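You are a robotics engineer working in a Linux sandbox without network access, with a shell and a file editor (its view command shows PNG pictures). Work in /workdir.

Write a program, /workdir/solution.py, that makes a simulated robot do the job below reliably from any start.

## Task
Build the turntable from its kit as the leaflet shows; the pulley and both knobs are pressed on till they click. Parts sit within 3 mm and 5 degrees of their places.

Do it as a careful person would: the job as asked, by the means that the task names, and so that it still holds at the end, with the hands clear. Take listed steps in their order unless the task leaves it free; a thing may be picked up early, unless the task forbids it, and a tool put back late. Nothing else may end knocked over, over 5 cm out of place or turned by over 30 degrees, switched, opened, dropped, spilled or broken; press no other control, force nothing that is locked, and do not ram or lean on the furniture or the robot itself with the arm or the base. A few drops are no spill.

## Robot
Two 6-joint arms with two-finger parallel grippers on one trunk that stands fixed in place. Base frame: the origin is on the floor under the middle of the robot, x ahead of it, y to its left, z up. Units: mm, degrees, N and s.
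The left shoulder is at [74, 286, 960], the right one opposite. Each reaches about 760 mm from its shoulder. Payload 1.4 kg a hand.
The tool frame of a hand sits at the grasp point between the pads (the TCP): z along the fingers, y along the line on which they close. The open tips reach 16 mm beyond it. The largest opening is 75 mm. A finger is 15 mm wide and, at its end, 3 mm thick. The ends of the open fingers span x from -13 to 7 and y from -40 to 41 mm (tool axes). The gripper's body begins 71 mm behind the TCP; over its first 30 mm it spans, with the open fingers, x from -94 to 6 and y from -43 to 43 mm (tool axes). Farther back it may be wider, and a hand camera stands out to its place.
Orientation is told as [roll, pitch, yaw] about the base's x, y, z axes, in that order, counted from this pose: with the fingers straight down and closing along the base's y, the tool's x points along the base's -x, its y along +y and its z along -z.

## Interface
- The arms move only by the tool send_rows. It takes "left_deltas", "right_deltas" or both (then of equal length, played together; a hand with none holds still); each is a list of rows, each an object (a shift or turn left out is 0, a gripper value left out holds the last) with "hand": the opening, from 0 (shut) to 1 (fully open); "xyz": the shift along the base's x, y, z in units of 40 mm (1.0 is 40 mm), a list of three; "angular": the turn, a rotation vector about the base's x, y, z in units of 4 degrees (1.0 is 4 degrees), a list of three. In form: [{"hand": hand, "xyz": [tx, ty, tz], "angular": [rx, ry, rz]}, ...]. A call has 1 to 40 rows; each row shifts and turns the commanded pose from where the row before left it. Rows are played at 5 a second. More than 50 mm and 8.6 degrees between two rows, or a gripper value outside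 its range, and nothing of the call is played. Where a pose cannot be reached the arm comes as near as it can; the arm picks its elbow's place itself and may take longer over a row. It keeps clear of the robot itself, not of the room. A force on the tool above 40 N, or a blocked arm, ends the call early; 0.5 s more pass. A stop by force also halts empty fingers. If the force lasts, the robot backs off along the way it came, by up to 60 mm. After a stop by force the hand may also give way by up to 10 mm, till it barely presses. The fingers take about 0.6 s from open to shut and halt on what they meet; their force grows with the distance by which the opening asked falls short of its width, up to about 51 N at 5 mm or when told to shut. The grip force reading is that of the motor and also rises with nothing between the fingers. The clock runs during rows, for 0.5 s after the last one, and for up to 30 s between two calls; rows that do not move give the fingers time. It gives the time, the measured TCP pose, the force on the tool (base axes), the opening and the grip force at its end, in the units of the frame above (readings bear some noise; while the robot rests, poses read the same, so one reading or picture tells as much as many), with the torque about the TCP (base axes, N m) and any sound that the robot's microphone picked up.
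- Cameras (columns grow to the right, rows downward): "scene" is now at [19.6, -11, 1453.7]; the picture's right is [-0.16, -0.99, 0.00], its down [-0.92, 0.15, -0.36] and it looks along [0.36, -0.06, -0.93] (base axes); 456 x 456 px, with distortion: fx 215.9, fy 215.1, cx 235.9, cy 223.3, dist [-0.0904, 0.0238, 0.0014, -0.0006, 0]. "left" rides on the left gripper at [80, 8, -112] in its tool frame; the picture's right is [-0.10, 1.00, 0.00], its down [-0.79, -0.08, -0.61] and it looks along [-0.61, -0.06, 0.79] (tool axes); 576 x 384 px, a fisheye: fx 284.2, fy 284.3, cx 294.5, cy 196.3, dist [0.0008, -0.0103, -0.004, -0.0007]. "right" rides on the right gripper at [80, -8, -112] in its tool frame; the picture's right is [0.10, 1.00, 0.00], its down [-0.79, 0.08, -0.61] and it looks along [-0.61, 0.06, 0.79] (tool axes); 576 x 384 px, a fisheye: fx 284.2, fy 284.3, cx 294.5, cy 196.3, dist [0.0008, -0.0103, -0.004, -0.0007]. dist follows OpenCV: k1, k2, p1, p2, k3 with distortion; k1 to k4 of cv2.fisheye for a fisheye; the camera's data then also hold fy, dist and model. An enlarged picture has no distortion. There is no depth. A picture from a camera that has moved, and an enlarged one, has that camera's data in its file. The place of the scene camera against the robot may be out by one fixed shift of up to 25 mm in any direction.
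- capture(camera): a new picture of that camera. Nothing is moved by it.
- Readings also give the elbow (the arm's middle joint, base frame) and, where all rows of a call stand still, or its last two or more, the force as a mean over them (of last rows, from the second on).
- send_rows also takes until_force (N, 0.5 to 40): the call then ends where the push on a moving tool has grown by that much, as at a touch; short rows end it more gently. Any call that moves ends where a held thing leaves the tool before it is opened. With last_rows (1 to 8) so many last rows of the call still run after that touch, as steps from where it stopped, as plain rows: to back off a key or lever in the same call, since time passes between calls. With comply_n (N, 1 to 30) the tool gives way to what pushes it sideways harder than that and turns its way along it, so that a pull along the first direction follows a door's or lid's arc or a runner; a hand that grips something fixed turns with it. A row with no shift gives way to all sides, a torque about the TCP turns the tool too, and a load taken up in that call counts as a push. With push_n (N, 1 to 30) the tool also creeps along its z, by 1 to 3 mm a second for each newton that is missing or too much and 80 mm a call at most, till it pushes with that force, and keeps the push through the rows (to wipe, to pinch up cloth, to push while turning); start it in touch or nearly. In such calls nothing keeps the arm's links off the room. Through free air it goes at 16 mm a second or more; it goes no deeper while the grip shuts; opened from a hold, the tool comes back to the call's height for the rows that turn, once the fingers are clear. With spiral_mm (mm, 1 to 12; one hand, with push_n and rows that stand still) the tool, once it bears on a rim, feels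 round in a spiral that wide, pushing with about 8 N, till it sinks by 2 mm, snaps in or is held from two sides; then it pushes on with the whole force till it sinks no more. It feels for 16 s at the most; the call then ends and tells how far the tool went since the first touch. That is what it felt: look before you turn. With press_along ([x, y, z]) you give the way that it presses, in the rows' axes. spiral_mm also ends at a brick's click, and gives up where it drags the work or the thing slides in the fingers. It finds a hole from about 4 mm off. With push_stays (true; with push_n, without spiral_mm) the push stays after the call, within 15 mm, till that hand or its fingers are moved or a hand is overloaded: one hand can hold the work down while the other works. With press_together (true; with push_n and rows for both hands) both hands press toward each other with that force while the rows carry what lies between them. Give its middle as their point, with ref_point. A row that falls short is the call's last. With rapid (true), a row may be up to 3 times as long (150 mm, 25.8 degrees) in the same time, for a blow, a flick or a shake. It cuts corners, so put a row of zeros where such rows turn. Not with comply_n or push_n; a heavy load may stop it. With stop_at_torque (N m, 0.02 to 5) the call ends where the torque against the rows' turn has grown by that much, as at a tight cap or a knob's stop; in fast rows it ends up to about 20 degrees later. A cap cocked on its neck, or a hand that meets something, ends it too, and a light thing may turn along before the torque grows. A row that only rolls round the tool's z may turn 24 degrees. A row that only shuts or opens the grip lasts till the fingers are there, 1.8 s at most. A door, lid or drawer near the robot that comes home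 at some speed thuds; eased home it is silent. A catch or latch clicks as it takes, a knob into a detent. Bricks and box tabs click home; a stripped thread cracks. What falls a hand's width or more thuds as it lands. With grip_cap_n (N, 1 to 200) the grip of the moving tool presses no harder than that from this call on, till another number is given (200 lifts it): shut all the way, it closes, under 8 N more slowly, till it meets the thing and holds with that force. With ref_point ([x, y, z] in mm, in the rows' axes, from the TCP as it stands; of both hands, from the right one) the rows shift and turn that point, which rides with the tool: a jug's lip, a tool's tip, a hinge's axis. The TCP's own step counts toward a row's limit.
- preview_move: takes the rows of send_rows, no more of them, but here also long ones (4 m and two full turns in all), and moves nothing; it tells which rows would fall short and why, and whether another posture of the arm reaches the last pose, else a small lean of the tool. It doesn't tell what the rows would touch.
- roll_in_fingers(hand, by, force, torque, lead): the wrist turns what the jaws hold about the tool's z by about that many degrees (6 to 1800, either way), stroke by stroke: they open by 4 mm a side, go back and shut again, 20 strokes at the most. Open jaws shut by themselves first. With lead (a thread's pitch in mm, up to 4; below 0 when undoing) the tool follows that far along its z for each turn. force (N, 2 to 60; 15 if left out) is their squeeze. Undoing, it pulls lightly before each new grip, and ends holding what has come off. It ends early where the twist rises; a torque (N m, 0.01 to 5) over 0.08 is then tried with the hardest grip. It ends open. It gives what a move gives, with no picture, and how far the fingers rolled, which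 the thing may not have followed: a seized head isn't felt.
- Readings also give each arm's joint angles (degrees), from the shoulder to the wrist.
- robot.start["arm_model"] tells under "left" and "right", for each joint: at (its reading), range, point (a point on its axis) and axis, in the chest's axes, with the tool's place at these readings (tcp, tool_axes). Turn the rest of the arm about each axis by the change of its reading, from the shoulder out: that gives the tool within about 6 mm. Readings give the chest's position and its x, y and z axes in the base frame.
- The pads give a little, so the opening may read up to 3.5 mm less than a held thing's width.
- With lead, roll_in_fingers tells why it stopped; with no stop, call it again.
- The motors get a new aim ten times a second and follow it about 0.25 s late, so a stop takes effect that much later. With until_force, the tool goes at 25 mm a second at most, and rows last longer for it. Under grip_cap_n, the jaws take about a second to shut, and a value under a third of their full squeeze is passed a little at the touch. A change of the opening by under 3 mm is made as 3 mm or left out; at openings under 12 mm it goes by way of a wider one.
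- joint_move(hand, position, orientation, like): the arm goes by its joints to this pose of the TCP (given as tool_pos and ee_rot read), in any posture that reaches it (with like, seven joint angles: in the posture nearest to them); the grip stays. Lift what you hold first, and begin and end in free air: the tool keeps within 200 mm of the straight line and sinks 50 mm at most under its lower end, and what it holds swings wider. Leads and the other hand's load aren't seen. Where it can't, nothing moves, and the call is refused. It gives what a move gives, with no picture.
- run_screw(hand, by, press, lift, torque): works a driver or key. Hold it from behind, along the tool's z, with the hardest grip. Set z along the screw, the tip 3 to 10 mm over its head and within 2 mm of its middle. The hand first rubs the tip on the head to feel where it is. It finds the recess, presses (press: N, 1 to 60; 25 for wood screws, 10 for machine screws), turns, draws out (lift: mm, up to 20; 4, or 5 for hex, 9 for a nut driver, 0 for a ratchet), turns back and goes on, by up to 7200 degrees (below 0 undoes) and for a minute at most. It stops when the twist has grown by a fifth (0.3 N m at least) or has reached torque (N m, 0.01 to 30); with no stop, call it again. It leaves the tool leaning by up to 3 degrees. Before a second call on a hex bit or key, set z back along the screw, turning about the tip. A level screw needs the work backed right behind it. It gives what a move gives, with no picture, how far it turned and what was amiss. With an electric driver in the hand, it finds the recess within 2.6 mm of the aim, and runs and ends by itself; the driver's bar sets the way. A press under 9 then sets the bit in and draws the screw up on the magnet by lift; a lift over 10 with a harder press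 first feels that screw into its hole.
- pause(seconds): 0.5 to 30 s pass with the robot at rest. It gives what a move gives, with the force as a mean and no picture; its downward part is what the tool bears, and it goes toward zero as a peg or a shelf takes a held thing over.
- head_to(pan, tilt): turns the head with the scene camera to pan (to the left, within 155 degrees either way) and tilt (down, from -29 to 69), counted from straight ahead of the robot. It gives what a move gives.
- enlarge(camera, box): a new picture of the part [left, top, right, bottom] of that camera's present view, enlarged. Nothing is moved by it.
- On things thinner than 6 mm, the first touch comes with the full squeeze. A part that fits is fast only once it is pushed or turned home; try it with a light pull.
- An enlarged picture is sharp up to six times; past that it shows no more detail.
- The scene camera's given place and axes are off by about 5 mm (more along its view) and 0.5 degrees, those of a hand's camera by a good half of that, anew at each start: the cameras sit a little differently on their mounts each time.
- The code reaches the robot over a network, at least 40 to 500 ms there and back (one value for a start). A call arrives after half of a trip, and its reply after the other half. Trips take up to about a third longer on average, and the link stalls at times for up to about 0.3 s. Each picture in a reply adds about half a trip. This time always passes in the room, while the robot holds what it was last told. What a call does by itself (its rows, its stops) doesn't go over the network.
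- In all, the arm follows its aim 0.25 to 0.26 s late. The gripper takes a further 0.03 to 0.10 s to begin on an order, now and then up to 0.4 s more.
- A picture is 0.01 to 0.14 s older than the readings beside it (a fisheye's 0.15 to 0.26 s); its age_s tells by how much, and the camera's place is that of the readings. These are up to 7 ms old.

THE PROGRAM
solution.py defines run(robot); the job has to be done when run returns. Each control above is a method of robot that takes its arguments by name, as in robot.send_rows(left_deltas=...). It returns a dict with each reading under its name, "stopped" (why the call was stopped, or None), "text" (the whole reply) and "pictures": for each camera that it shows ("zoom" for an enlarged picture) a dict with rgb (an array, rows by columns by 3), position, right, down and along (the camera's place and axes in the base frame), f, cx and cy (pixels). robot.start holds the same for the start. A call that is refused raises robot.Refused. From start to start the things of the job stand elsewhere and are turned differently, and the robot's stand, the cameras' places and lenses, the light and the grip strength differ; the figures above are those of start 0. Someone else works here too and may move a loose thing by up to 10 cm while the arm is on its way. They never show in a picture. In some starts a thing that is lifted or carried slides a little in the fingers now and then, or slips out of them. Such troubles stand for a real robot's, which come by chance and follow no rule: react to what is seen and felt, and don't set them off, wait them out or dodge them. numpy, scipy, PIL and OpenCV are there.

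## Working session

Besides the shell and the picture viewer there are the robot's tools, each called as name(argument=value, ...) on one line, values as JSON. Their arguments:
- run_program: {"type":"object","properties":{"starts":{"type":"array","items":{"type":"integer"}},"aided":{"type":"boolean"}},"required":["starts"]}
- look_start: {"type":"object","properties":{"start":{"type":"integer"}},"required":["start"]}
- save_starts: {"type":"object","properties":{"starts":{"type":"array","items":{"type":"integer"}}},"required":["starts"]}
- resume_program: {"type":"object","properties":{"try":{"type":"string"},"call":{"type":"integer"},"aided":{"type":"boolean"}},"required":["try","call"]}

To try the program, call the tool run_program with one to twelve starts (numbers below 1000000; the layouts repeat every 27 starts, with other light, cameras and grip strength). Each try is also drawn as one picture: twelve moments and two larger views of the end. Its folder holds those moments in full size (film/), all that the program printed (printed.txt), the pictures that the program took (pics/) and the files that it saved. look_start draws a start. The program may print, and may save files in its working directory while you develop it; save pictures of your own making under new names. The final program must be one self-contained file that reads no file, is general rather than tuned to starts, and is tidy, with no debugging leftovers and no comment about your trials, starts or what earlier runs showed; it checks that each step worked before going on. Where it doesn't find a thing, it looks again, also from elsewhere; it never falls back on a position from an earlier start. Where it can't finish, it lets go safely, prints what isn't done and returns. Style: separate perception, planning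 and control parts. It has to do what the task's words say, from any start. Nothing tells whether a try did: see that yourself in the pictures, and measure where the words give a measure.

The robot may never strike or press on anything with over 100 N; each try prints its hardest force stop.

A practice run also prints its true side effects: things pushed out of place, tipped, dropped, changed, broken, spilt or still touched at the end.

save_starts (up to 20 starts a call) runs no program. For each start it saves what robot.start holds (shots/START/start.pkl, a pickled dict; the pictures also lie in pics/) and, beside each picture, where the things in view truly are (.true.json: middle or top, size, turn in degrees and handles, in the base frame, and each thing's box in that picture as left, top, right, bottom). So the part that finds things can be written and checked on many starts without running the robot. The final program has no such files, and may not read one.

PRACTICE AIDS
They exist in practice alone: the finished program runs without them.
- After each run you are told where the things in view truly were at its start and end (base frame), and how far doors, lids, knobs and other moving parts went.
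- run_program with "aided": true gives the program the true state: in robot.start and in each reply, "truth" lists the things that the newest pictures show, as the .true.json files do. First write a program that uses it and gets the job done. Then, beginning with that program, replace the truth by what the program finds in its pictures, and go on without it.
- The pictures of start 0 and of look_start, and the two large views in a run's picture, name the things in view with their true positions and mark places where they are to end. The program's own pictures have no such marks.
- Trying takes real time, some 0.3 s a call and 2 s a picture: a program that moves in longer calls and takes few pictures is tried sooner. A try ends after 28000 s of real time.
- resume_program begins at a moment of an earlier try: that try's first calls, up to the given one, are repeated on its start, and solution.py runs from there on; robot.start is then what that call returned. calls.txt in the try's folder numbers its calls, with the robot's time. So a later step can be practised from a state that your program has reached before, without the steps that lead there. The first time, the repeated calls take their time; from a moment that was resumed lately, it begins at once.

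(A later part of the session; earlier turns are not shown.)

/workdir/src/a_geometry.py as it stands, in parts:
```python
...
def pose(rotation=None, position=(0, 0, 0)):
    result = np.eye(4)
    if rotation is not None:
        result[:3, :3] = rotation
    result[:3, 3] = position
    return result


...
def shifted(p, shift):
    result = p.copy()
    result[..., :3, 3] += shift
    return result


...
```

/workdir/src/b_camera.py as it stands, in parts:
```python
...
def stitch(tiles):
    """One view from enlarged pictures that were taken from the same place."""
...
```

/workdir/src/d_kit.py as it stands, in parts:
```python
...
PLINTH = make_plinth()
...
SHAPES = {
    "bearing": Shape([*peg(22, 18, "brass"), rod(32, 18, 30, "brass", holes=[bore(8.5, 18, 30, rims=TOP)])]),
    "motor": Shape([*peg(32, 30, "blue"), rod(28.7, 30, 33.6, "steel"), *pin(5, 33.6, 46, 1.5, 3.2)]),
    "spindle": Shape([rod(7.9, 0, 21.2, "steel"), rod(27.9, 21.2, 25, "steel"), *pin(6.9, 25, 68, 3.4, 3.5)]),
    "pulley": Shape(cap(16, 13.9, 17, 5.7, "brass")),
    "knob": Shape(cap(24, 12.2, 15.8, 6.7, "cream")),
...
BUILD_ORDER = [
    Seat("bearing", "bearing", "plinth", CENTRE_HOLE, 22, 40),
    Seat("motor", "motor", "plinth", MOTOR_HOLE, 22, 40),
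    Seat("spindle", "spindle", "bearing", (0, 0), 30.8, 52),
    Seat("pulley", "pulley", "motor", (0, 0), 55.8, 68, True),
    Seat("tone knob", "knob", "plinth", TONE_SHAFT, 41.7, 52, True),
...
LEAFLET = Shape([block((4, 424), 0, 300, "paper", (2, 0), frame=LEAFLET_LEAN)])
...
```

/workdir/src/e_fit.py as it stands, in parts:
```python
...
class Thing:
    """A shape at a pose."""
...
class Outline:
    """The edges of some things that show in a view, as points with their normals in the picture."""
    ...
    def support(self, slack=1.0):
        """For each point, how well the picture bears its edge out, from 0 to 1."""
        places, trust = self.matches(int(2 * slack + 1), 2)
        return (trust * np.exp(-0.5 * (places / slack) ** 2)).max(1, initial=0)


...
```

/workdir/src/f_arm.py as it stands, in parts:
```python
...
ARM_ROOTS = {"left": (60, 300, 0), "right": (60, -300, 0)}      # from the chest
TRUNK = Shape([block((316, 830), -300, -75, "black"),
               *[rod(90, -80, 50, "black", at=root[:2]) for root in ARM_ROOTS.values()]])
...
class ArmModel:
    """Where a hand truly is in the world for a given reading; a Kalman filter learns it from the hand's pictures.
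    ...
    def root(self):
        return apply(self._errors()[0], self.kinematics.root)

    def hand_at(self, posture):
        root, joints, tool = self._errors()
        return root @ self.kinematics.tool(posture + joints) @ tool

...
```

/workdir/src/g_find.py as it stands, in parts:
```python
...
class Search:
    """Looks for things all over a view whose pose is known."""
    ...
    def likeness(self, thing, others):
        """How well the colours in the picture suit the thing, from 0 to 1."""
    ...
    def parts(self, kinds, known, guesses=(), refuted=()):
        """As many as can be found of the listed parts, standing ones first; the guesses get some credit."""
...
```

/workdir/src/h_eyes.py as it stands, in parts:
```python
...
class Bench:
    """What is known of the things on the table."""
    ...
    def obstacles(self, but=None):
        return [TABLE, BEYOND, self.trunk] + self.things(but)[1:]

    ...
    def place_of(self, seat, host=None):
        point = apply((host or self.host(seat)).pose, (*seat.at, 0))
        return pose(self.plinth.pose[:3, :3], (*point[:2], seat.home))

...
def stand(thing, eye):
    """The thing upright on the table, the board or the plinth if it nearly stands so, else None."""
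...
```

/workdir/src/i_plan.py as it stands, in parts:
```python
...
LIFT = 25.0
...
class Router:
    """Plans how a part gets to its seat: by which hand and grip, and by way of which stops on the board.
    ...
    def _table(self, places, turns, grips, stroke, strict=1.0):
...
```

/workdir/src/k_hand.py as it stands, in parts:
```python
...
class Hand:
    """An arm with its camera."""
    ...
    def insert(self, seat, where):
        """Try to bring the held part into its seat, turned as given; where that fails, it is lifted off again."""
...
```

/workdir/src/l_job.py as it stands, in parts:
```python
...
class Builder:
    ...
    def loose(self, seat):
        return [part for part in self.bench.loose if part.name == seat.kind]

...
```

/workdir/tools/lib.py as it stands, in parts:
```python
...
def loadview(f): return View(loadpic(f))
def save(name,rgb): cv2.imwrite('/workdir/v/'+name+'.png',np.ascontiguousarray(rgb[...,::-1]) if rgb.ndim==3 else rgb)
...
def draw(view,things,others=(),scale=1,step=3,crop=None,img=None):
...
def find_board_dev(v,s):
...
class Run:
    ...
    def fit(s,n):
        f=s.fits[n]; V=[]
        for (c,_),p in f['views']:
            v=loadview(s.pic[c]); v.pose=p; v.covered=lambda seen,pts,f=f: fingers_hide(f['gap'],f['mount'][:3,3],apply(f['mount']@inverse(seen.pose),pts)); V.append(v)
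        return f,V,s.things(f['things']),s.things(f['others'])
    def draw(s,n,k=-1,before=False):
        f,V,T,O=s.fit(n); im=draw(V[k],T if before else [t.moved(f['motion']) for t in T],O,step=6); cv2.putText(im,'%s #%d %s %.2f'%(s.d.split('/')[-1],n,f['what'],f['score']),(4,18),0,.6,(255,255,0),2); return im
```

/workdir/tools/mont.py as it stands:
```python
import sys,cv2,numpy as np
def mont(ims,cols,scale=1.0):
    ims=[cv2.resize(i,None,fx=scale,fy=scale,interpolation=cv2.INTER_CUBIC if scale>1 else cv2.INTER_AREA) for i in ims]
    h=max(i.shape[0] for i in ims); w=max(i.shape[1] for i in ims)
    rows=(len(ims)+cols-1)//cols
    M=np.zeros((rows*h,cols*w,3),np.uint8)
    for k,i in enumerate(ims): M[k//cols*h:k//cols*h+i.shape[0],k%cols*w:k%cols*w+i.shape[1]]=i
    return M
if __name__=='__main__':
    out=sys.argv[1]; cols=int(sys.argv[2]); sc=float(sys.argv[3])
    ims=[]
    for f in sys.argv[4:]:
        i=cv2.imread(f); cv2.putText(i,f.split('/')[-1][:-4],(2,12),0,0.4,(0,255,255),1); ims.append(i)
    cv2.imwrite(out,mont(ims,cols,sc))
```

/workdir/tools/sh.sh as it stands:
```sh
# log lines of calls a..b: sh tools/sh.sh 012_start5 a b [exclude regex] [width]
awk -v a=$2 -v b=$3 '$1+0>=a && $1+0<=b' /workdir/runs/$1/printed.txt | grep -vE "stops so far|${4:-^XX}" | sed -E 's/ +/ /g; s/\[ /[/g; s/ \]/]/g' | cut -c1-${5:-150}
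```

View /workdir/v/a.png

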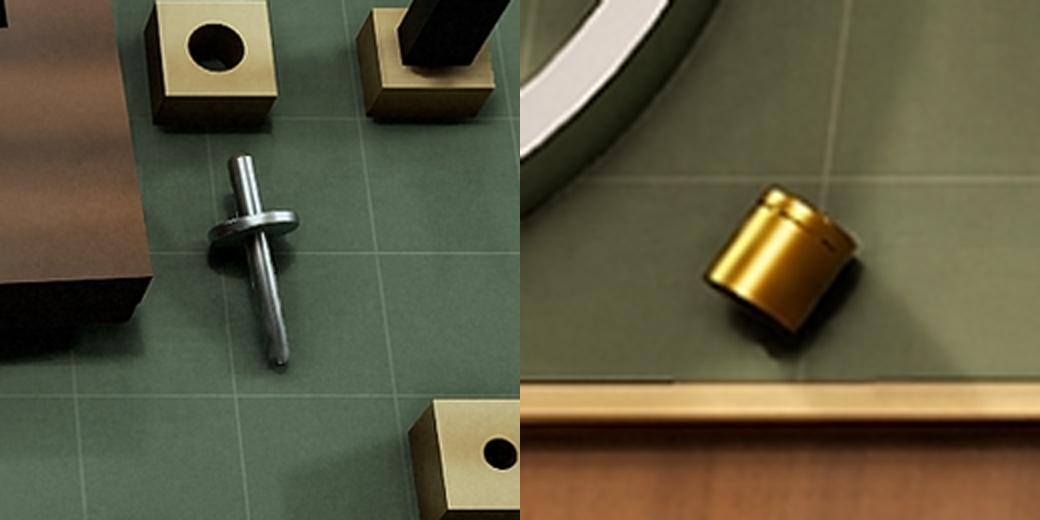

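```bash
cd /workdir; cat src/f_arm.py; cat src/e_fit.py
```

```text
# ============================================================================
# The robot's build. A posture is six angles (degrees): the arm's bearing,
# shoulder, elbow, wrist pitch, wrist swing and roll.
# ============================================================================

SHOULDER_OFFSET, UPPER_ARM, FOREARM, WRIST_LINK = 20.0, 264.0, 252.2, 74.0
STRAIGHT_ELBOW = 13.8
WRIST_TO_TCP = np.array([44.0, 0.0, 166.4])
JOINT_LIMITS = np.array([[-140, 140], [-60, 110], [STRAIGHT_ELBOW, 160], [-88, 88], [-88, 88], [-118, 118]], float)
JOINT_STIFFNESS = np.array([400.0, 400, 400, 20, 20, 20])      # N m for each radian
ARM_ROOTS = {"left": (60, 300, 0), "right": (60, -300, 0)}      # from the chest
TRUNK = Shape([block((316, 830), -300, -75, "black"),
               *[rod(90, -80, 50, "black", at=root[:2]) for root in ARM_ROOTS.values()]])


class Kinematics:
    """Postures and tool poses of an arm whose first axis stands upright through the root."""

    def __init__(self, root):
        self.root = np.array(root, float)

    def chain(self, posture):
        """A point on each joint's axis, these axes, and the tool's pose."""
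        a, s, e, p, w, r = np.moveaxis(np.radians(posture), -1, 0)[..., None]
        out, side = np.cos(a) * X + np.sin(a) * Y, np.cos(a) * Y - np.sin(a) * X

        def leaning(angle):
            return np.sin(angle) * out + np.cos(angle) * Z

        shoulder = self.root + SHOULDER_OFFSET * out
        elbow = shoulder + UPPER_ARM * leaning(s)
        knuckle = elbow + FOREARM * leaning(s + e - np.radians(STRAIGHT_ELBOW))
        link, inward = leaning(s + e + p), leaning(s + e + p + np.pi / 2)
        wrist = knuckle + WRIST_LINK * link
        z = np.cos(w) * link + np.sin(w) * side
        x = np.cos(r) * inward + np.sin(r) * np.cross(z, inward)
        tool = np.zeros(z.shape[:-1] + (4, 4))
        tool[..., :3, :] = np.stack([x, np.cross(z, x), z, wrist + WRIST_TO_TCP[0] * x + WRIST_TO_TCP[2] * z], -1)
        tool[..., 3, 3] = 1
        points = np.stack([self.root + 0 * z, shoulder, elbow, knuckle, wrist, wrist], -2)
        return points, np.stack([Z + 0 * z, side, side, side, -inward, z], -2), tool

    def tool(self, posture):
        return self.chain(posture)[2]

    def posture(self, tool):
        """The postures for tool poses; the elbow is straight where they are too far off."""
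        x, z = tool[..., :3, 0], tool[..., :3, 2]
        wrist = tool[..., :3, 3] - WRIST_TO_TCP[0] * x - WRIST_TO_TCP[2] * z - self.root
        out = unit(wrist * (1, 1, 0))
        side = np.cross(Z, out)
        swing = (z * side).sum(-1)
        link = unit(z - swing[..., None] * side)
        inward = np.cross(side, link)
        knuckle = wrist - WRIST_LINK * link
        ahead, up = (knuckle * out).sum(-1) - SHOULDER_OFFSET, knuckle[..., 2]
        cosine = (ahead ** 2 + up ** 2 - UPPER_ARM ** 2 - FOREARM ** 2) / (2 * UPPER_ARM * FOREARM)
        bend = np.arccos(np.clip(cosine, -1, 1))
        shoulder = np.arctan2(ahead, up) - np.arctan2(FOREARM * np.sin(bend), UPPER_ARM + FOREARM * np.cos(bend))
        elbow = bend + np.radians(STRAIGHT_ELBOW)
        pitch = np.arctan2((link * out).sum(-1), link[..., 2]) - shoulder - elbow
        roll = np.arctan2((x * np.cross(z, inward)).sum(-1), (x * inward).sum(-1))
        angles = [np.arctan2(out[..., 1], out[..., 0]), shoulder, elbow, pitch, np.arcsin(np.clip(swing, -1, 1)), roll]
        return wrap(np.degrees(np.stack(angles, -1)))


class ArmModel:
    """Where a hand truly is in the world for a given reading; a Kalman filter learns it from the hand's pictures.

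    The state holds four twists or postures: the errors of the root, of the joints and of the tool, and the
    joints' play, which is forgotten as the arm moves on.
    """

    PLAY = np.array([1.1, 1.1, 1.1, 0.3, 0.3, 0.3])
    PRIOR = np.concatenate([[12, 12, 12, 0.7, 0.7, 0.5], [1, 1, 1, 2, 2, 2], [3, 3, 3, 0.4, 0.4, 0.4], PLAY])

    def __init__(self, root):
        self.kinematics = Kinematics(root)
        self.base = np.eye(4)
        self.forget()

    def forget(self):
        self.state, self.variance = np.zeros(24), np.diag(self.PRIOR ** 2)

    def _errors(self):
        root, joints, tool, play = self.state.reshape(4, 6)
        return self.base @ twist(root, self.kinematics.root), joints, twist(tool + play, np.zeros(3))

    @property
    def root(self):
        return apply(self._errors()[0], self.kinematics.root)

    def hand_at(self, posture):
        root, joints, tool = self._errors()
        return root @ self.kinematics.tool(posture + joints) @ tool

    def posture_for(self, hands):
        """The postures to command for hand poses, and the angle that each has to spare (0 or less: out of reach)."""
        root, joints, tool = self._errors()
        true = self.kinematics.posture(inverse(root) @ hands @ inverse(tool))
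        posture = true - joints
        spare = np.minimum(posture - JOINT_LIMITS[:, 0], JOINT_LIMITS[:, 1] - posture).min(-1)
        bend = np.minimum(true[..., 2], posture[..., 2]) - STRAIGHT_ELBOW
        within = np.clip(posture, JOINT_LIMITS[:, 0] + (1, 1, -10, 1, 1, 1), JOINT_LIMITS[:, 1] - 1)
        return within, np.minimum(spare, 0.4 * bend)

    def pushing(self, hand, point, force):
        """The pose to aim at so that a hand that is held at its pose pushes straight down on a point."""
        posture = self.posture_for(hand)[0]
        shifts, axes = np.split(self._slopes(posture)[:, 6:12].T, 2, 1)
        levers = (np.degrees(shifts) + np.cross(axes, point - hand[:3, 3]))[:, 2] / 1000
        return self.hand_at(posture - np.degrees(force * levers / JOINT_STIFFNESS))

    def travel(self, distance, strain):
        """Take in that the hand has moved that far, and that the force on it has changed by that much."""
        kept = np.concatenate([np.ones(18), np.full(6, np.exp(-distance / 80))])
        share = max(1 - kept[-1] ** 2, 0.3) + (strain / 8) ** 2
        fresh = np.concatenate([np.zeros(18), share * self.PLAY ** 2])
        self.state, self.variance = self.state * kept, self.variance * np.outer(kept, kept) + np.diag(fresh)

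    def _slopes(self, posture):
        """How the hand shifts and turns with each entry of the state."""
        root, joints, _ = self._errors()
        hand = self.hand_at(posture)
        points, axes, _ = self.kinematics.chain(posture + joints)
        points, axes = apply(root, np.vstack([points[[0, 0, 0]], points])), np.vstack([np.eye(3), axes]) @ root[:3, :3].T
        turns = np.hstack([np.radians(np.cross(axes, hand[:3, 3] - points)), axes]).T
        own = np.kron(np.eye(2), hand[:3, :3])
        return np.hstack([np.vstack([root[:3, :3], np.zeros((3, 3))]), turns, own, own])

    def doubt(self, posture):
        slopes = self._slopes(posture)
        return np.linalg.cholesky(slopes @ self.variance @ slopes.T)

    def learn(self, posture, seen, variance):
        """Take in that the hand was seen at a pose, with that variance."""
        before = self.state
        for _ in range(3):
            slopes, hand = self._slopes(posture), self.hand_at(posture)
            miss = np.concatenate([(seen - hand)[:3, 3], np.degrees(turn_vector(seen[:3, :3] @ hand[:3, :3].T))])
            gain = self.variance @ slopes.T @ np.linalg.inv(slopes @ self.variance @ slopes.T + variance)
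            self.state = before + gain @ (miss + slopes @ (self.state - before))
        self.variance = self.variance - gain @ slopes @ self.variance
        self.variance = (self.variance + self.variance.T) / 2


FULL_GAP = 75.0
FINGER_FRONT = 6.5
# Sections through a finger: z, the x of its back, and how far its inner and outer faces lie from the pad.
FINGER = np.array([[16.5, -6.5, 0, 3.2], [-11, -34, 1.9, 7.6], [-36, -60, 3.6, 18.3], [-51, -94, 4.6, 25],
                   [-71, -94, 5, 26]])
# Balls round the gripper's body, its motor and its camera: x, y, z, radius.
GRIPPER_BALLS = np.array([*[(x, y, -76, 18) for x in (-10, -44, -78) for y in (-26, 0, 26)],
                          (-44, 0, -110, 30), (-44, 0, -140, 30), (-44, 0, -170, 38),
                          *[(x, 0, -128, 10) for x in (0, 20, 40, 60)], (90, -9, -125, 17), (90, 9, -125, 17)], float)


def make_hand_balls():
    """Balls round the shut hand, and the side to which each moves as it opens."""
    balls = [(*ball, 0) for ball in GRIPPER_BALLS]
    for z in (14.9, 10, 3, -4, -11, -21, -33, -46, -60):
        back, inner, outer = (np.interp(-z, -FINGER[:, 0], FINGER[:, k]) for k in (1, 2, 3))
        radius = (outer - inner) / 2
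        balls += [(x, side * (inner + radius), z, radius, side) for side in (-1, 1)
                  for x in np.linspace(FINGER_FRONT - 0.6 * radius, back + 1.4 * radius, 3)]
    balls = np.array(balls)
    return balls[:, :3], balls[:, 3], balls[:, 4]


HAND_BALLS, HAND_RADII, HAND_SIDES = make_hand_balls()


def finger_edges(gap):
    """The edges of the fingers that their hand's camera sees well."""
    runs = [((5.7, 3.3, 13.5), (5.7, 7.6, -11)), ((5.7, 8.3, -13), (5.7, 19.5, -40)),
            ((5.7, 1.5, 16.3), (5.7, 2.3, 16.3)), ((5.7, -0.1, 14.5), (-6.7, -0.1, 14.5)),
            ((-6.7, -0.1, 14.5), (-44.3, 2.4, -22))]
    borders = [(np.array(run) + Y * gap / 2) * (1, side, 1) for run in runs for side in (-1, 1)]
    return Shape([rod(0.01, 0, 0.01, "black", rims=NEITHER)], borders)


@cache
def finger_faces(gap):
    """The planes that bound the convex pieces of both fingers, and their rail."""
    pieces = [[(x, side * (gap / 2 + y), z) for z, back, inner, outer in FINGER[k:k + 2]
               for x in (FINGER_FRONT, back) for y in (inner, outer + 0.5)] for k in range(3) for side in (-1, 1)]
    pieces.append([(x, y, z) for x in (-94, 6) for y in (-60, 60) for z in (-53, -92)])
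    return [ConvexHull(corners).equations for corners in pieces]


def fingers_hide(gap, eye, points):
    """Which points, given in the hand's frame, the fingers hide from the eye."""
    hidden = np.zeros(len(points), bool)
    for faces in finger_faces(round(gap)):
        rates = (points - eye) @ faces[:, :3].T
        shares = (0.6 - faces[:, :3] @ eye - faces[:, 3]) / np.where(rates == 0, 1e-9, rates)
        hidden |= np.where(rates < 0, shares, 0).max(1) < np.where(rates >= 0, shares, 1).min(1)
    return hidden


# ============================================================================
# Perception: fitting shapes to the edges in pictures
# ============================================================================

class Thing:
    """A shape at a pose."""

    def __init__(self, shape, where, name=None):
        self.shape, self.pose, self.name = shape, where, name
        self.seen_from = None

    @property
    def middle(self):
        return apply(self.pose, self.shape.middle)

    @property
    def top(self):
        return apply(self.pose, self.shape.skin)[:, 2].max()

    @property
    def bottom(self):
        return apply(self.pose, self.shape.skin)[:, 2].min()

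    def moved(self, motion):
        return Thing(self.shape, motion @ self.pose, self.name)

    def hides(self, eye, points, grow):
        back = inverse(self.pose)
        return self.shape.hides(apply(back, eye), apply(back, points), grow)

    def distance(self, points):
        return self.shape.distance(apply(inverse(self.pose), points))


class Outline:
    """The edges of some things that show in a view, as points with their normals in the picture."""

    def __init__(self, view, things, others=(), step=5.0):
        columns = []
        for index, thing in enumerate(things):
            eye = apply(inverse(thing.pose), view.eye)
            spacing = step * max(norm(eye - thing.shape.middle), 100) / view.focal[0]
            spacing = 2 ** (round(2 * np.log2(max(spacing, thing.shape.radius / 130))) / 2)
            points, tangents, thin = thing.shape.edges(eye, spacing)
            points, tangents = apply(thing.pose, points), tangents @ thing.pose[:3, :3].T
            keep = np.flatnonzero(view.holds(view.project(points), 3)
                                  & (unit(points - view.eye) @ view.pose[:3, 2] > 0.53))
            for other in [*things, *others]:
                if other is not thing and len(keep):
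                    keep = keep[~other.hides(view.eye, points[keep], -0.3)]
            if view.covered is not None and len(keep):
                keep = keep[~view.covered(view, points[keep])]
            columns.append((points[keep], tangents[keep], thin[keep], np.full(len(keep), index)))
            columns[-1] += (thing.shape.run_ids[keep],)  # DEV
        self.run_ids = np.concatenate([c[4] for c in columns]); columns = [c[:4] for c in columns]  # DEV
        self.view = view
        self.points, tangents, self.thin, self.owners = (np.concatenate(column) for column in zip(*columns))
        self.pixels = view.project(self.points)
        self.normals = unit(view.project(self.points + 0.05 * tangents) - self.pixels)[:, ::-1] * (1, -1)

    def slopes(self, pivot):
        """How far each edge moves across itself for a shift (mm) and a turn (degrees) about the pivot."""
        shift = np.stack([((self.view.project(self.points + 0.01 * axis) - self.pixels) * self.normals).sum(1)
                          for axis in (X, Y, Z)], 1) / 0.01
        return np.hstack([shift, np.radians(np.cross(self.points - pivot, shift))])

    def matches(self, reach, count):
        """The strongest edges of the picture across each point: their offsets and how sure they are."""
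        offsets = np.arange(-reach - 1, reach + 2)
        pixels = self.pixels[:, None] + offsets[None, :, None] * self.normals[:, None]
        power = self.view.edge_strength(pixels, self.normals[:, None])
        if self.thin.any():
            power[self.thin] = self.view.edge_strength(pixels[self.thin], self.normals[self.thin, None], True)
        level = np.sqrt(power * self.view.holds(pixels, 1))
        before, here, after = level[:, :-2], level[:, 1:-1], level[:, 2:]
        peaks = np.where((here > before) & (here >= after), here, 0)
        places = offsets[1:-1] + 0.5 * (after - before) / np.maximum(2 * here - before - after, 1e-6)
        best = np.argsort(-peaks, axis=1)[:, :count]
        peaks, places = np.take_along_axis(peaks, best, 1), np.take_along_axis(places, best, 1)
        return np.where(peaks > 0, places, 0), peaks ** 2 / (peaks ** 2 + 1)

    def support(self, slack=1.0):
        """For each point, how well the picture bears its edge out, from 0 to 1."""
        places, trust = self.matches(int(2 * slack + 1), 2)
        return (trust * np.exp(-0.5 * (places / slack) ** 2)).max(1, initial=0)


def twist(values, pivot):
    """The motion for a shift (mm) and a turn (degrees) about a pivot."""
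    return shifted(turned_about(np.eye(4), turn_by(np.radians(values[3:])), pivot), values[:3])


def spread(shift, tilt, lift=None, spin=None, axes=np.eye(3)):
    """How far a pose may be off (mm, degrees); lift and spin are along and about the third of the axes."""
    sizes = [shift, shift, shift if lift is None else lift, tilt, tilt, tilt if spin is None else spin]
    return np.kron(np.eye(2), axes) * sizes


class Fit:
    """The rigid motion of some things that makes their edges meet those of the views best."""

    def __init__(self, views, things, doubt, others=(), pivot=None, tries=1500, step=5.0, slack=1.0):
        self.pivot = things[0].middle if pivot is None else pivot
        self.motion, self.score, self.count, self.error = np.eye(4), 0.0, 0, doubt @ doubt.T
        state = np.zeros(doubt.shape[1])
        for stage in range(0 if tries else 1, 4):
            self.outlines = [Outline(view, [t.moved(self.motion) for t in things], others, step) for view in views]
            self.count = sum(len(o.points) for o in self.outlines)
            if self.count < 8:
                return
            if stage == 3:
                break
            slopes = [o.slopes(apply(self.motion, self.pivot)) @ doubt for o in self.outlines]
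            sways = [np.linalg.norm(s, axis=1) for s in slopes]
            if stage == 0:
                found = [o.matches(int(np.clip(2.5 * np.median(s) if len(s) else 0, 5, 70)), 7)
                         for o, s in zip(self.outlines, sways)]
            else:
                found = [o.matches(7 if stage == 1 else 3, 3) for o in self.outlines]
            slopes, sways = np.vstack(slopes), np.concatenate(sways)
            places, trust = (np.vstack(column) for column in zip(*found))
            places = places + (slopes @ state)[:, None]
            if stage == 0:
                state = self._search(slopes, places, trust, np.maximum(0.16 * sways, 1.2), tries)
            else:
                widths = (2.4, 1.7, 1.2, 1.2) if stage == 1 else (1.2, 0.9, 0.8, 0.8)
                state, firmness = self._settle(state, slopes, places, trust, np.outer(widths, np.ones(len(sways))))
                self.error = doubt @ np.linalg.inv(firmness) @ doubt.T
            self.motion = twist(doubt @ state, self.pivot)
        self.support = np.concatenate([o.support(slack) for o in self.outlines])
        self.score = float(self.support.mean())

    def _search(self, slopes, places, trust, width, tries):
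        """Try many motions on a part of the edges, and settle the most promising of them."""
        some = np.arange(len(slopes))[::max(1, len(slopes) // 300)]
        states = np.random.default_rng(0).normal(size=(tries, slopes.shape[1])) * np.linspace(0, 1.7, tries)[:, None] ** 0.5
        grid = np.arange(-72, 73, dtype=np.float32)
        gaps = (grid - places[some, :, None].astype(np.float32)) / width[some, None, None].astype(np.float32)
        table = (trust[some, :, None] / (1 + gaps * gaps)).max(1)
        cells = np.clip(np.rint(states @ slopes[some].T) + 72, 0, 144).astype(int)
        merits = table[np.arange(len(some)), cells].mean(1)
        widths = [np.maximum(width * share, 1.0) for share in (1.3, 1, 1, 0.7, 0.5, 0.35, 0.25, 0.17, 0.1)]
        best, best_merit = None, -np.inf
        for _ in range(5):
            first = states[np.argmax(merits)]
            merits[np.median(np.abs((states - first) @ slopes[some[::6]].T) / width[some[::6]], axis=1) < 1] = -1
            state = self._settle(first, slopes[some], places[some], trust[some], [w[some] for w in widths])[0]
            gaps = (places - (slopes @ state)[:, None]) / np.maximum(0.25 * width, 1.0)[:, None]
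            merit = (trust * np.exp(-0.5 * gaps ** 2)).max(1).mean() - 0.002 * state @ state
            if merit > best_merit:
                best, best_merit = state, merit
        return best

    @staticmethod
    def _settle(state, slopes, places, trust, widths):
        """Least squares with soft matches that are narrowed step by step."""
        for width in widths:
            gaps = places - (slopes @ state)[:, None]
            shares = trust * np.exp(-0.5 * (gaps / width[:, None]) ** 2)
            shares = shares / ((shares.sum(1) + 0.25) * (0.7 * width) ** 2)[:, None]
            firmness = slopes.T @ (slopes * shares.sum(1)[:, None]) + np.eye(len(state))
            state = state + np.linalg.solve(firmness, slopes.T @ (shares * gaps).sum(1) - state)
        return state, firmness


def locate_camera(views, things, doubt, pivot, others=(), **options):
    """Correct the pose of views from one camera by things whose places are known."""
    fit = Fit(views, things, doubt, others, pivot, **options)
    for view in views:
        view.pose = inverse(fit.motion) @ view.pose
    return fit
```

```bash
cd /workdir; cat > tools/why.py <<'EOF'
import sys; sys.path.insert(0,'/workdir/tools')
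from lib import *
def setup(s,label):
    L,B=pickle.load(open(f'/workdir/layouts/{s}.pkl','rb')); b=Bench()
    b.plinth=Thing(PLINTH,L[0][1],'plinth'); b.leaflet=Thing(LEAFLET,L[-1][1],'leaflet'); b.trunk=Thing(TRUNK,pose(None,(0,0,960)-B),'trunk')
    b.loose=[Thing(SHAPES[n],p,n) for n,p in L[1:-1]]; eye=np.array([20,0,1450])-B
    b.loose=[stand(t,eye) or t for t in b.loose]
    M={h:ArmModel(np.add((0,0,960),r)) for h,r in ARM_ROOTS.items()}
    for m in M.values(): m.base=pose(None,-B)
    H={h:m.hand_at(Hand.PARKED*(np.sign(m.root[1]+B[1]),1,1,1,1,np.sign(m.root[1]+B[1]))) for h,m in M.items()}
    for seat in BUILD_ORDER:
        P=[p for p in b.loose if p.name==seat.kind]
        if seat.label==label: return b,M,H,seat,P[0]
        if P: b.loose.remove(P[0])
        b.fitted[seat.label]=Thing(SHAPES[seat.kind],b.place_of(seat),seat.kind)
def show(R,place,stroke,name,strict=1):
    T=R._table(place,R.turns,R.grips,stroke,strict).min((0,-1)); G=R.grips.poses
    pit=np.rint(np.degrees(np.arctan2(G[:,0,2],-G[:,2,2]))).astype(int)
    for k,h in enumerate('LR'): print(name,h,' '.join('%d:%.0f'%(p,T[k][pit==p].min()) for p in np.unique(pit) if T[k][pit==p].min()<99))
if __name__=='__main__':
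    b,M,H,seat,p=setup(int(sys.argv[1]),sys.argv[2]); print(p.pose[:3,3],p.pose[:3,2],p.bottom)
    R=Router(seat.kind,b.place_of(seat),seat.entry-seat.home+12,M,b.obstacles(p))
    for dz in (0,-1.5): show(R,shifted(p.pose,dz*Z)[None],LIFT,'pick%d'%dz)
    show(R,R.goals,R.stroke,'seat')
EOF
python3 tools/why.py 13 spindle; sh tools/sh.sh 013_start13 150 154 zzz 170
```

```text
[ -26.7  -202.92   20.03] [-0.95 -0.17 -0.26] -0.009145395012385649
pick0 L -70:34 -65:38 -60:39 -55:39 -50:22 70:41 75:18 80:27 90:3 100:5 110:20
pick0 R -100:10 -90:18 -80:2 -70:3 -65:4 -60:48
pick-1 L -50:43 70:55 75:33 80:28 90:4 100:22 110:31
pick-1 R -80:19 -70:34 -65:39
seat L -60:15 -55:4 -50:3 -45:2 -40:2 -35:2 -30:1 -25:1 -20:1 -15:1 -10:1 -5:1 0:1 5:1 10:1 15:1 20:1 25:1 30:1 35:1 40:2 45:2 50:3 55:3 60:3 65:4 70:5 75:5
seat R -60:15 -55:3 -50:3 -45:2 -40:2 -35:2 -30:1 -25:1 -20:1 -15:1 -10:1 -5:1 0:1 5:2 10:1 15:1 20:1 25:1 30:1 35:1 40:2 45:2 50:3 55:3 60:3 65:4 70:5 75:5
 150 299 check motor True #107 0.76/363 [-0.8 -0.4 0.5] 0.5
 150 299 leg spindle left [36. -0. 12.5] ax[-90. 0.] lean 19 cost 20.9 b 2 25.2s
 153 337 loc #108 0.64/801 [-60.1 -205.7 57.8] d [4.2 1.4 -3.8] 0.4 F [0.1 0. -0.1] gap 23.6
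 154 337 track True #112 0.61/283 [-27.1 -203.7 15.3] t103.5 free [-27.1 -203.7 15.3] t103.5
 154 337 inspect True #109 0.18,0.61,0.34,0.61/283 spindle [-27.1 -203.7 15.3] t103.5
 154 337 leg spindle left [-33.8 -0. 21.8] ax[70. 0.] lean 173 cost inf b 2 0.3s
 154 337 SETBACK the spindle can't be gripped where it seems to be
```

```bash
cd /workdir; cat > /tmp/a.py <<'EOF'
import sys; sys.path.insert(0,'/workdir/tools')
from lib import *
r=Run('013_start10'); f,V,T,O=r.fit(190); ims=[]
for calls in (range(178,188),range(261,271)):
    v=stitch([loadview(r.pic[c]) for c in calls]); B,pl,base,f=find_board_dev(v,10)
    S=Search(v); t=time.time(); P=S.parts(['pulley'],O); print(time.time()-t)
    for m,t in sorted(S.weighed,key=lambda e:-e[0])[:5]:
        print('%.2f'%m,t.middle,t.pose[:3,2],'lik %.2f'%S.likeness(t,O),'sup %.2f'%Outline(v,[t],O,2.5).support().mean())
        ims.append(draw(v,[t],O,scale=5,step=1.5,crop=30))
save('a',mont(ims,5))
EOF
python3 /tmp/a.py
```

```text
2.7745327949523926
0.53 [ 161.18 -197.03   11.43] [-0.43  0.34  0.84] lik 1.00 sup 0.60
0.48 [ 162.44 -195.08   11.28] [-0.53  0.09  0.84] lik 1.00 sup 0.54
0.43 [ 163.6  -195.5    11.36] [-0.64  0.14  0.75] lik 1.00 sup 0.49
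0.41 [ 161.31 -195.26   11.19] [-0.43  0.13  0.9 ] lik 1.00 sup 0.46
0.34 [  3.94 478.36   2.55] [-0.44 -0.54  0.72] lik 1.00 sup 0.39
2.359218120574951
0.50 [-167.48  201.35    8.96] [ 0.83 -0.54  0.12] lik 1.00 sup 0.53
0.42 [-169.52  199.18   11.52] [-0.41 -0.5   0.76] lik 1.00 sup 0.48
0.42 [-169.73  198.23    9.64] [-0.3  -0.32  0.9 ] lik 1.00 sup 0.47
0.41 [-168.08  201.17   11.21] [0.12 0.52 0.85] lik 1.00 sup 0.46
0.30 [  35.07 -107.29   51.55] [-0.59  0.06  0.81] lik 0.00 sup 0.76
```

View /workdir/v/a.png

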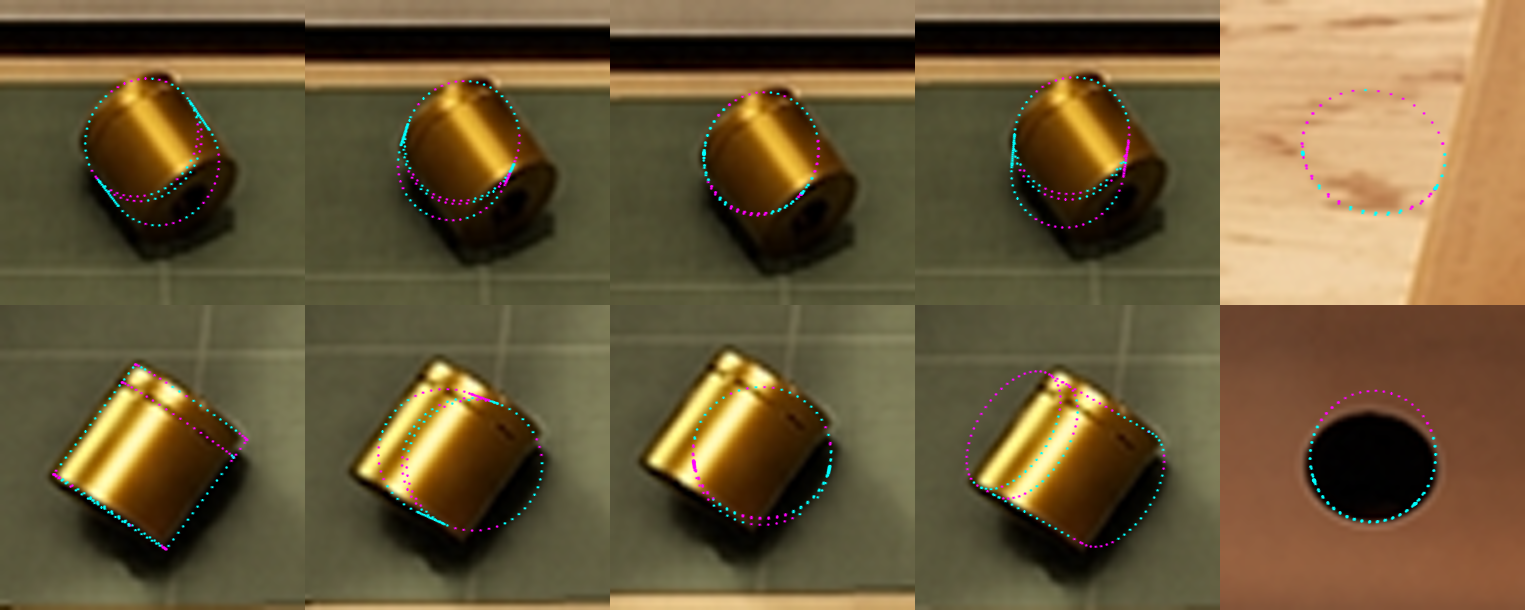

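```bash
cd /workdir; for r in 5 12; do grep -a -E " press " runs/013_start$r/printed.txt | tr -s ' ' | cut -c1-110; echo; done; for c in 100 160 272 421 494 667; do sh tools/sh.sh 013_start12 $((c-10)) $c " loc |seat" 140; echo; done
```

```text
 192 273 press 6 F [-2.6 -3.1 4. ] over [2.9 4.8 9.2] at [-2.6 -0.3 0.6] 
 193 275 press 10 F [-2.3 -2. 7.2] over [ 7. 7.4 14. ] at [-2.2 -1.2 -0.2] 
 194 276 press 14 F [-1.1 1. 13.6] over [ 9.9 11. 18.2] at [-3. -1.1 -1.5] 
 195 278 press 18 F [-0.5 -0.1 15. ] over [12.1 14.7 21.2] at [-4.7 -1.2 -3.9] CLICK
 238 334 press 6 F [0. 1.2 6.8] over [2.8 0.8 6.2] at [-0.1 0.4 1.1] 
 239 335 press 10 F [0.4 0.3 9.2] over [4.3 0.8 8.9] at [-0.7 0.1 0.4] 
 240 336 press 14 F [ 1.4 3.8 12.5] over [ 5.1 1.1 10.4] at [-1.8 -0. -1.5] CLICK

 220 260 press 6 F [ 1.2 -0.1 7.3] over [ 7.1 3. 10.2] at [-1.2 -0.4 1.1] 
 221 261 press 10 F [-3. -1. 10.1] over [12.7 4.4 14.5] at [-1.2 -1.5 -0.6] 
 222 263 press 14 F [ 0.1 -0.5 12.7] over [17.8 7.6 19.7] at [-2. -0.7 -1.1] 
 223 264 press 18 F [-1.4 -0.9 14.3] over [22.8 9.6 23.2] at [-2.8 -1.2 -3.2] CLICK
 293 335 press 6 F [-3.5 -2.7 5.1] over [ 9.7 6.8 13.6] at [0.6 0.1 0.4] 
 294 337 press 10 F [ 0.4 0.6 10.3] over [15.5 11.5 20.5] at [ 0.1 0.2 -1.2] 
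 295 338 press 14 F [-2.8 -2.2 11.5] over [21.1 16. 26.7] at [-0.8 -0.2 -3.1] 
 296 340 press 18 F [-3. -1.6 14.3] over [26.1 20.2 32.6] at [-2.6 -1. -5.1] CLICK
 332 379 press 6 F [ 2.3 0.8 10. ] over [-0. 0.4 5.2] at [0.2 0.3 1.1] 
 333 380 press 10 F [-0.8 -1.5 10. ] over [-0.3 1.1 7.3] at [0.1 0.7 0.6] 
 334 381 press 14 F [ 1.7 0.6 14.7] over [-0.1 0.4 9.7] at [ 0.4 -0.2 0.3] 
 335 382 press 18 F [-2. -1. 12.2] over [-0.3 0.1 11.1] at [ 0.3 -0.7 -0.9] CLICK
 484 549 press 6 F [-1.1 1.7 7.4] over [ 3.8 -5.3 9. ] at [-0.9 -0.7 3.2] 
 487 552 press 9 F [-1.4 0.9 11.5] over [ 0.3 -5.9 12.9] at [-5.6 -0.6 4.7] 
 490 557 press 12 F [1.5 0.9 4.5] over [13.7 -5.5 7.8] at [-6.6 8.5 -4.5] 

 92 144 held #59 0.67,0.68/422 [21.3 0.2 29.5] ax[-49.7 0.1] at [128.5 -30.7 43.6] t0.4
 95 146 held #62 0.65,0.65/421 [21.2 0.1 29.7] ax[-49.7 0.1] at [127. -31.2 42.] t0.4
 95 146 lined [-0.3 0.2 -0.5] [-0.4 -0. -0.2] 2
 98 148 held #65 0.69,0.69/369 [22.4 0.3 28.] ax[-49.9 -0.1] at [127.6 -32.2 36.6] t0.1
 98 148 lower to 12.5 at [0.4 -0.7 14.6] [0.1 0.1 0.1] F [-1.2 0.3 -0.8] 
 100 151 RETRY motor
 100 151 next [127.8 -32.5 22.] t0.0 lean 50 True 0.0s

 152 200 held #110 0.75,0.75/196 [-11.7 0.2 56.1] ax[13.7 0.5] at [28.4 38.4 57.2] t0.2
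 155 202 held #113 0.72,0.72/197 [-11.7 0.2 56.2] ax[13.6 0.6] at [27.9 38.9 56.] t0.3
 155 202 lined [0.1 -0.2 1.5] [0.3 0. -0.] 2
 158 204 held #116 0.73,0.63/222 [-11.1 -0.3 54.3] ax[14.4 1.] at [27.6 38.9 48.9] t1.0
 158 204 lower to 15.7 at [-0.3 -0.3 18.1] [-0.9 0.3 -0.] F [-3.2 -1.5 0.] 
 160 207 RETRY spindle
 160 207 next [28. 38.6 30.8] t0.0 lean 14 True 0.0s

 263 310 held #216 0.49,0.48,0.27,0.41,0.26,0.16/343 [8.1 0.1 15.5] ax[-45.7 -0.] at [94.1 141.6 51.7] t0.3
 263 310 lined [0.1 -0.8 -2.8] [0. 0.3 0.2] 4
 266 313 held #223 0.51,0.51/258 [8.1 0.1 15.6] ax[-45.9 -0.1] at [93.8 141.9 46.8] t0.2
 266 313 lower to 4.5 at [-0.2 -0.6 5.1] [0.1 0.2 0.2] F [0. -0.3 -0.3] 
 267 315 lower to 0.3 at [0.1 -0.1 1.7] [0.1 0.2 0.2] F [-1.2 -1.3 3.8] 
 268 316 lower to -4.5 at [-0.2 0.1 0.6] [0.3 -0. 0.2] F [-5.6 -4.2 8.] 
 270 316 held #226 0.48,0.55/246 [6.6 0.4 18.] ax[-43.5 -0.2] at [96.2 145. 43.] t2.9
 272 320 RETRY tone knob
 272 320 next [93.9 142.1 41.7] t0.0 lean 43 True 0.0s

 413 477 held #356 0.78,0.78/309 [8.9 0. 18.2] ax[-45.4 -0.2] at [119.1 -12.5 76.6] t0.8
 413 477 lower to 12.5 at [1. -3.9 18.6] [-0.4 -0.8 -0.1] F [0.8 -0.9 5.7] 
 416 479 held #359 0.75,0.75/310 [9. 0. 18.] ax[-45.5 -0.2] at [119. -12.6 76.7] t1.0
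 416 479 lower to 12.5 at [1.4 -5.7 18.7] [-0.6 -0.8 -0.3] F [-2. 1.3 1.6] 
 419 483 held #362 0.82,0.82/307 [8.7 -0.1 18.3] ax[-45.3 -0.1] at [116.4 -7.8 71.6] t1.2
 419 483 lower to 12.5 at [-0.8 -2.9 13.6] [-1. -0.6 -0.5] F [2.5 -1.3 -0.4] 
 421 486 RETRY idler
 421 486 next [117.7 -9.5 58.] t0.0 lean 45 True 0.0s

 484 549 press 6 F [-1.1 1.7 7.4] over [3.8 -5.3 9.] at [-0.9 -0.7 3.2] 
 486 549 held #418 0.73,0.73/1157 [-21.8 0.2 28.6] ax[-18.2 -1.2] at [28.8 37.6 63.] t5.2
 487 552 press 9 F [-1.4 0.9 11.5] over [0.3 -5.9 12.9] at [-5.6 -0.6 4.7] 
 489 552 held #421 0.42,0.72/1021 [-24.2 0.2 25.5] ax[-10.2 -1.1] at [28.5 39.1 62.] t7.9
 490 557 press 12 F [1.5 0.9 4.5] over [13.7 -5.5 7.8] at [-6.6 8.5 -4.5] 
 492 557 held #424 0.68,0.68/906 [-24.8 0.3 24.2] ax[-7.5 -0.9] at [18.7 46. 58.4] t5.8
 494 564 RETRY platter
 494 564 next [-82.6 244.2 0.] t0.0 lean 8 False 1.5s

 657 739 held #565 0.66,0.66/375 [18.5 0.2 35.5] ax[-35.2 0.2] at [-87.3 -73.8 42.5] t0.2
 657 739 lined [-0.4 -0.4 0.] [0. -0.2 0.1] 2
 660 741 held #568 0.67,0.67/349 [18.3 0.2 35.6] ax[-34.9 0.2] at [-85.8 -72.9 35.1] t0.9
 660 741 lower to 12.5 at [1. 0.5 13.1] [0.4 -0.8 0.1] F [0.1 -0.4 0.5] 
 661 743 lower to 7.2 at [1.8 -0.2 6.8] [0. -0.1 -0.] F [-1. -0.9 -0.7] 
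 662 745 lower to 1.4 at [1.3 0.1 2.5] [0.1 -0.1 0.2] F [-0.5 0.4 0.5] 
 663 746 lower to -4.5 at [1.6 0.5 -1.3] [0.1 -0.2 0.1] F [-4.1 -2.8 13.2] 
 665 746 held #571 0.69,0.69/249 [17.5 0.3 36.5] ax[-34.8 0.] at [-84.2 -71.6 21.5] t0.6
 667 751 RETRY pillar
 667 751 next [-87.5 -73.5 22.] t0.0 lean 35 True 0.0s
```

```bash
cd /workdir; sh tools/sh.sh 013_start12 468 494 "zzz" 140; echo;  sh tools/sh.sh 013_start12 650 688 "zzz" 140
```

```text
 469 531 loc #405 0.55/720 [21.6 68.5 122.3] d [0.5 -0.2 0.9] 0.2 F [-1.8 0.7 -1.9] gap 11.6
 470 531 held #406 0.75,0.75/1255 [-19.5 -0.1 30.8] ax[-25.1 -0.] at [30.5 39.1 102.7] t0.1
 472 533 loc #408 0.54/717 [19.2 68.9 118.2] d [-0.2 -0. -0.3] 0.2 F [1.7 -0.7 -2.3] gap 11.6
 473 533 held #409 0.76,0.76/1254 [-19.5 -0.2 30.8] ax[-25.1 -0.] at [27.8 39.5 98.4] t0.4
 473 533 lined [-0.9 1.2 -3.1] [0.4 0.3 0.1] 4
 475 536 loc #411 0.52/721 [19.9 67. 113.9] d [0.3 0.3 0.2] 0.1 F [-0.1 0.1 -2.] gap 11.6
 476 536 held #412 0.75,0.75/1252 [-19.5 -0.2 30.7] ax[-25.1 -0.] at [28.4 37.6 94.2] t0.2
 476 536 lower to 36.9 at [-0.3 -0.8 38.2] [0.2 0.1 -0.1] F [-0.1 0.1 -2.] 
 477 538 lower to 31.1 at [-0.5 -1.2 31.8] [0.1 0.1 -0.1] F [0.5 -0.3 -2.5] 
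 478 539 lower to 24.0 at [-0.7 -0.3 23.4] [0.2 0.1 -0.1] F [-1. 1.6 -2.9] 
 479 541 lower to 16.9 at [-0.3 -0.7 18.] [0.1 0.1 -0.1] F [1. -0.1 -1.8] 
 480 543 lower to 9.7 at [-0.5 -0.4 11.6] [0. 0.1 -0.1] F [0.2 0.9 0.8] 
 481 544 lower to 2.6 at [-0.7 -0.3 6.9] [-0. -0. -0.2] F [-2.7 1.5 2.4] 
 482 544 loc #414 0.51/650 [19.7 66.7 83.7] d [0.2 -0.8 1.3] 0.3 F [-2.7 1.5 2.4] gap 11.6
 483 544 held #415 0.73,0.73/1196 [-20.3 0.1 30.3] ax[-23. -1.] at [28.5 36.7 64.9] t2.3
 484 549 press 6 F [-1.1 1.7 7.4] over [3.8 -5.3 9.] at [-0.9 -0.7 3.2] 
 485 549 loc #417 0.51/663 [20.1 67.8 80.6] d [0.4 0.6 1.1] 0.2 F [-1.1 1.7 7.4] gap 11.6
 486 549 held #418 0.73,0.73/1157 [-21.8 0.2 28.6] ax[-18.2 -1.2] at [28.8 37.6 63.] t5.2
 487 552 press 9 F [-1.4 0.9 11.5] over [0.3 -5.9 12.9] at [-5.6 -0.6 4.7] 
 488 552 loc #420 0.63/600 [20.2 68.8 78.8] d [4.8 2.4 -1.9] 0.5 F [-1.4 0.9 11.5] gap 11.6
 489 552 held #421 0.42,0.72/1021 [-24.2 0.2 25.5] ax[-10.2 -1.1] at [28.5 39.1 62.] t7.9
 490 557 press 12 F [1.5 0.9 4.5] over [13.7 -5.5 7.8] at [-6.6 8.5 -4.5] 
 491 557 loc #423 0.44/503 [9.2 73.7 77.] d [-2.4 0.5 5.] 2.3 F [1.5 0.9 4.5] gap 11.6
 492 557 held #424 0.68,0.68/906 [-24.8 0.3 24.2] ax[-7.5 -0.9] at [18.7 46. 58.4] t5.8
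 494 564 RETRY platter
 494 564 next [-82.6 244.2 0.] t0.0 lean 8 False 1.5s

 650 735 held #558 0.66,0.66/378 [18.9 0.2 35.2] ax[-35.6 0.2] at [-85.8 -77.6 53.6] t0.7
 651 735 seat #560 0.63/57 [-86.9 -73.4 22.] [0.6 0.1]
 653 738 loc #561 0.56/1477 [-92.4 -77. 83.8] d [-0. -0.3 0.3] 0.1 F [1.1 -0.8 0.4] gap 26.7
 654 738 held #562 0.66,0.66/376 [18.5 0.2 35.5] ax[-35.1 0.2] at [-87.5 -74.2 44.3] t0.6
 656 739 loc #564 0.56/1473 [-92. -76.6 82.2] d [-0.2 0.3 -0.1] 0.0 F [-0.6 -0.6 -1.4] gap 26.7
 657 739 held #565 0.66,0.66/375 [18.5 0.2 35.5] ax[-35.2 0.2] at [-87.3 -73.8 42.5] t0.2
 657 739 lined [-0.4 -0.4 0.] [0. -0.2 0.1] 2
 659 741 loc #567 0.55/1370 [-91.1 -75.9 74.7] d [0.1 -0.1 0.1] 0.1 F [0.1 -0.4 0.5] gap 26.7
 660 741 held #568 0.67,0.67/349 [18.3 0.2 35.6] ax[-34.9 0.2] at [-85.8 -72.9 35.1] t0.9
 660 741 lower to 12.5 at [1. 0.5 13.1] [0.4 -0.8 0.1] F [0.1 -0.4 0.5] 
 661 743 lower to 7.2 at [1.8 -0.2 6.8] [0. -0.1 -0.] F [-1. -0.9 -0.7] 
 662 745 lower to 1.4 at [1.3 0.1 2.5] [0.1 -0.1 0.2] F [-0.5 0.4 0.5] 
 663 746 lower to -4.5 at [1.6 0.5 -1.3] [0.1 -0.2 0.1] F [-4.1 -2.8 13.2] 
 664 746 loc #570 0.56/1324 [-90.2 -75. 61.4] d [-0.1 0.7 1.1] 0.3 F [-4.1 -2.8 13.2] gap 26.7
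 665 746 held #571 0.69,0.69/249 [17.5 0.3 36.5] ax[-34.8 0.] at [-84.2 -71.6 21.5] t0.6
 667 751 RETRY pillar
 667 751 next [-87.5 -73.5 22.] t0.0 lean 35 True 0.0s
 669 752 loc #573 0.54/1555 [-92.4 -76.2 90.5] d [-0. 0.3 -0.8] 0.4 F [0.9 -0.6 -2.3] gap 26.7
 670 752 held #574 0.66,0.66/378 [18.8 0.1 35.3] ax[-35.6 0.2] at [-88.4 -73.9 50.8] t1.0
 671 752 seat #576 0.68/56 [-86.9 -73.4 22.] [0.6 0.1]
 673 754 loc #577 0.56/1471 [-91.5 -75.7 82.5] d [0.3 -0.6 0.2] 0.1 F [0.1 -0.6 0.] gap 26.7
 674 754 held #578 0.66,0.66/376 [18.6 0.2 35.4] ax[-35.3 0.2] at [-86.9 -73. 42.8] t0.1
 674 754 lined [-0. 0.4 0.3] [0. 0.1 0.2] 1
 676 756 loc #580 0.55/1361 [-90.9 -75.5 73.5] d [-0.3 1. 0.3] 0.1 F [0.4 -0.1 -0.1] gap 26.7
 677 756 held #581 0.67,0.67/348 [18.3 0.2 35.6] ax[-35. 0.1] at [-85.9 -72.6 33.9] t0.6
 677 756 lower to 12.5 at [1. 0.8 11.9] [0.3 -0.4 0.2] F [0.4 -0.1 -0.1] 
 678 759 lower to 6.4 at [1. 0.8 6.5] [0.4 -0.4 -0.2] F [0.9 -0.1 -0.3] 
 679 760 lower to 1.0 at [1.3 0.5 1.1] [0.3 -0.3 -0.2] F [1.2 0.6 0.] 
 680 761 lower to -4.5 at [2. 0.7 -1.3] [0.4 -0.6 -0.2] F [-4.7 -3.2 14.3] 
 681 761 loc #583 0.57/1306 [-90.2 -75.4 61.3] d [-0.2 0.3 1.1] 0.3 F [-4.7 -3.2 14.3] gap 26.7
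 682 761 held #584 0.67,0.68/254 [17.9 0.4 36.2] ax[-35.1 -0.1] at [-84.4 -71.9 21.6] t0.8
 686 767 loc #586 0.49/1597 [-88.7 -74.6 119.6] d [0.3 0.1 -0.2] 0.6 F [-0.8 0.5 -0.1] gap 43.9
 687 767 check pillar True #587 0.82/218 [1.4 0.9 -0.4] 0.4
 687 767 leg tone arm right [-1.1 -0. 22.] ax[5. 0.] lean 5 cost 1.7 b 0 0.1s
```

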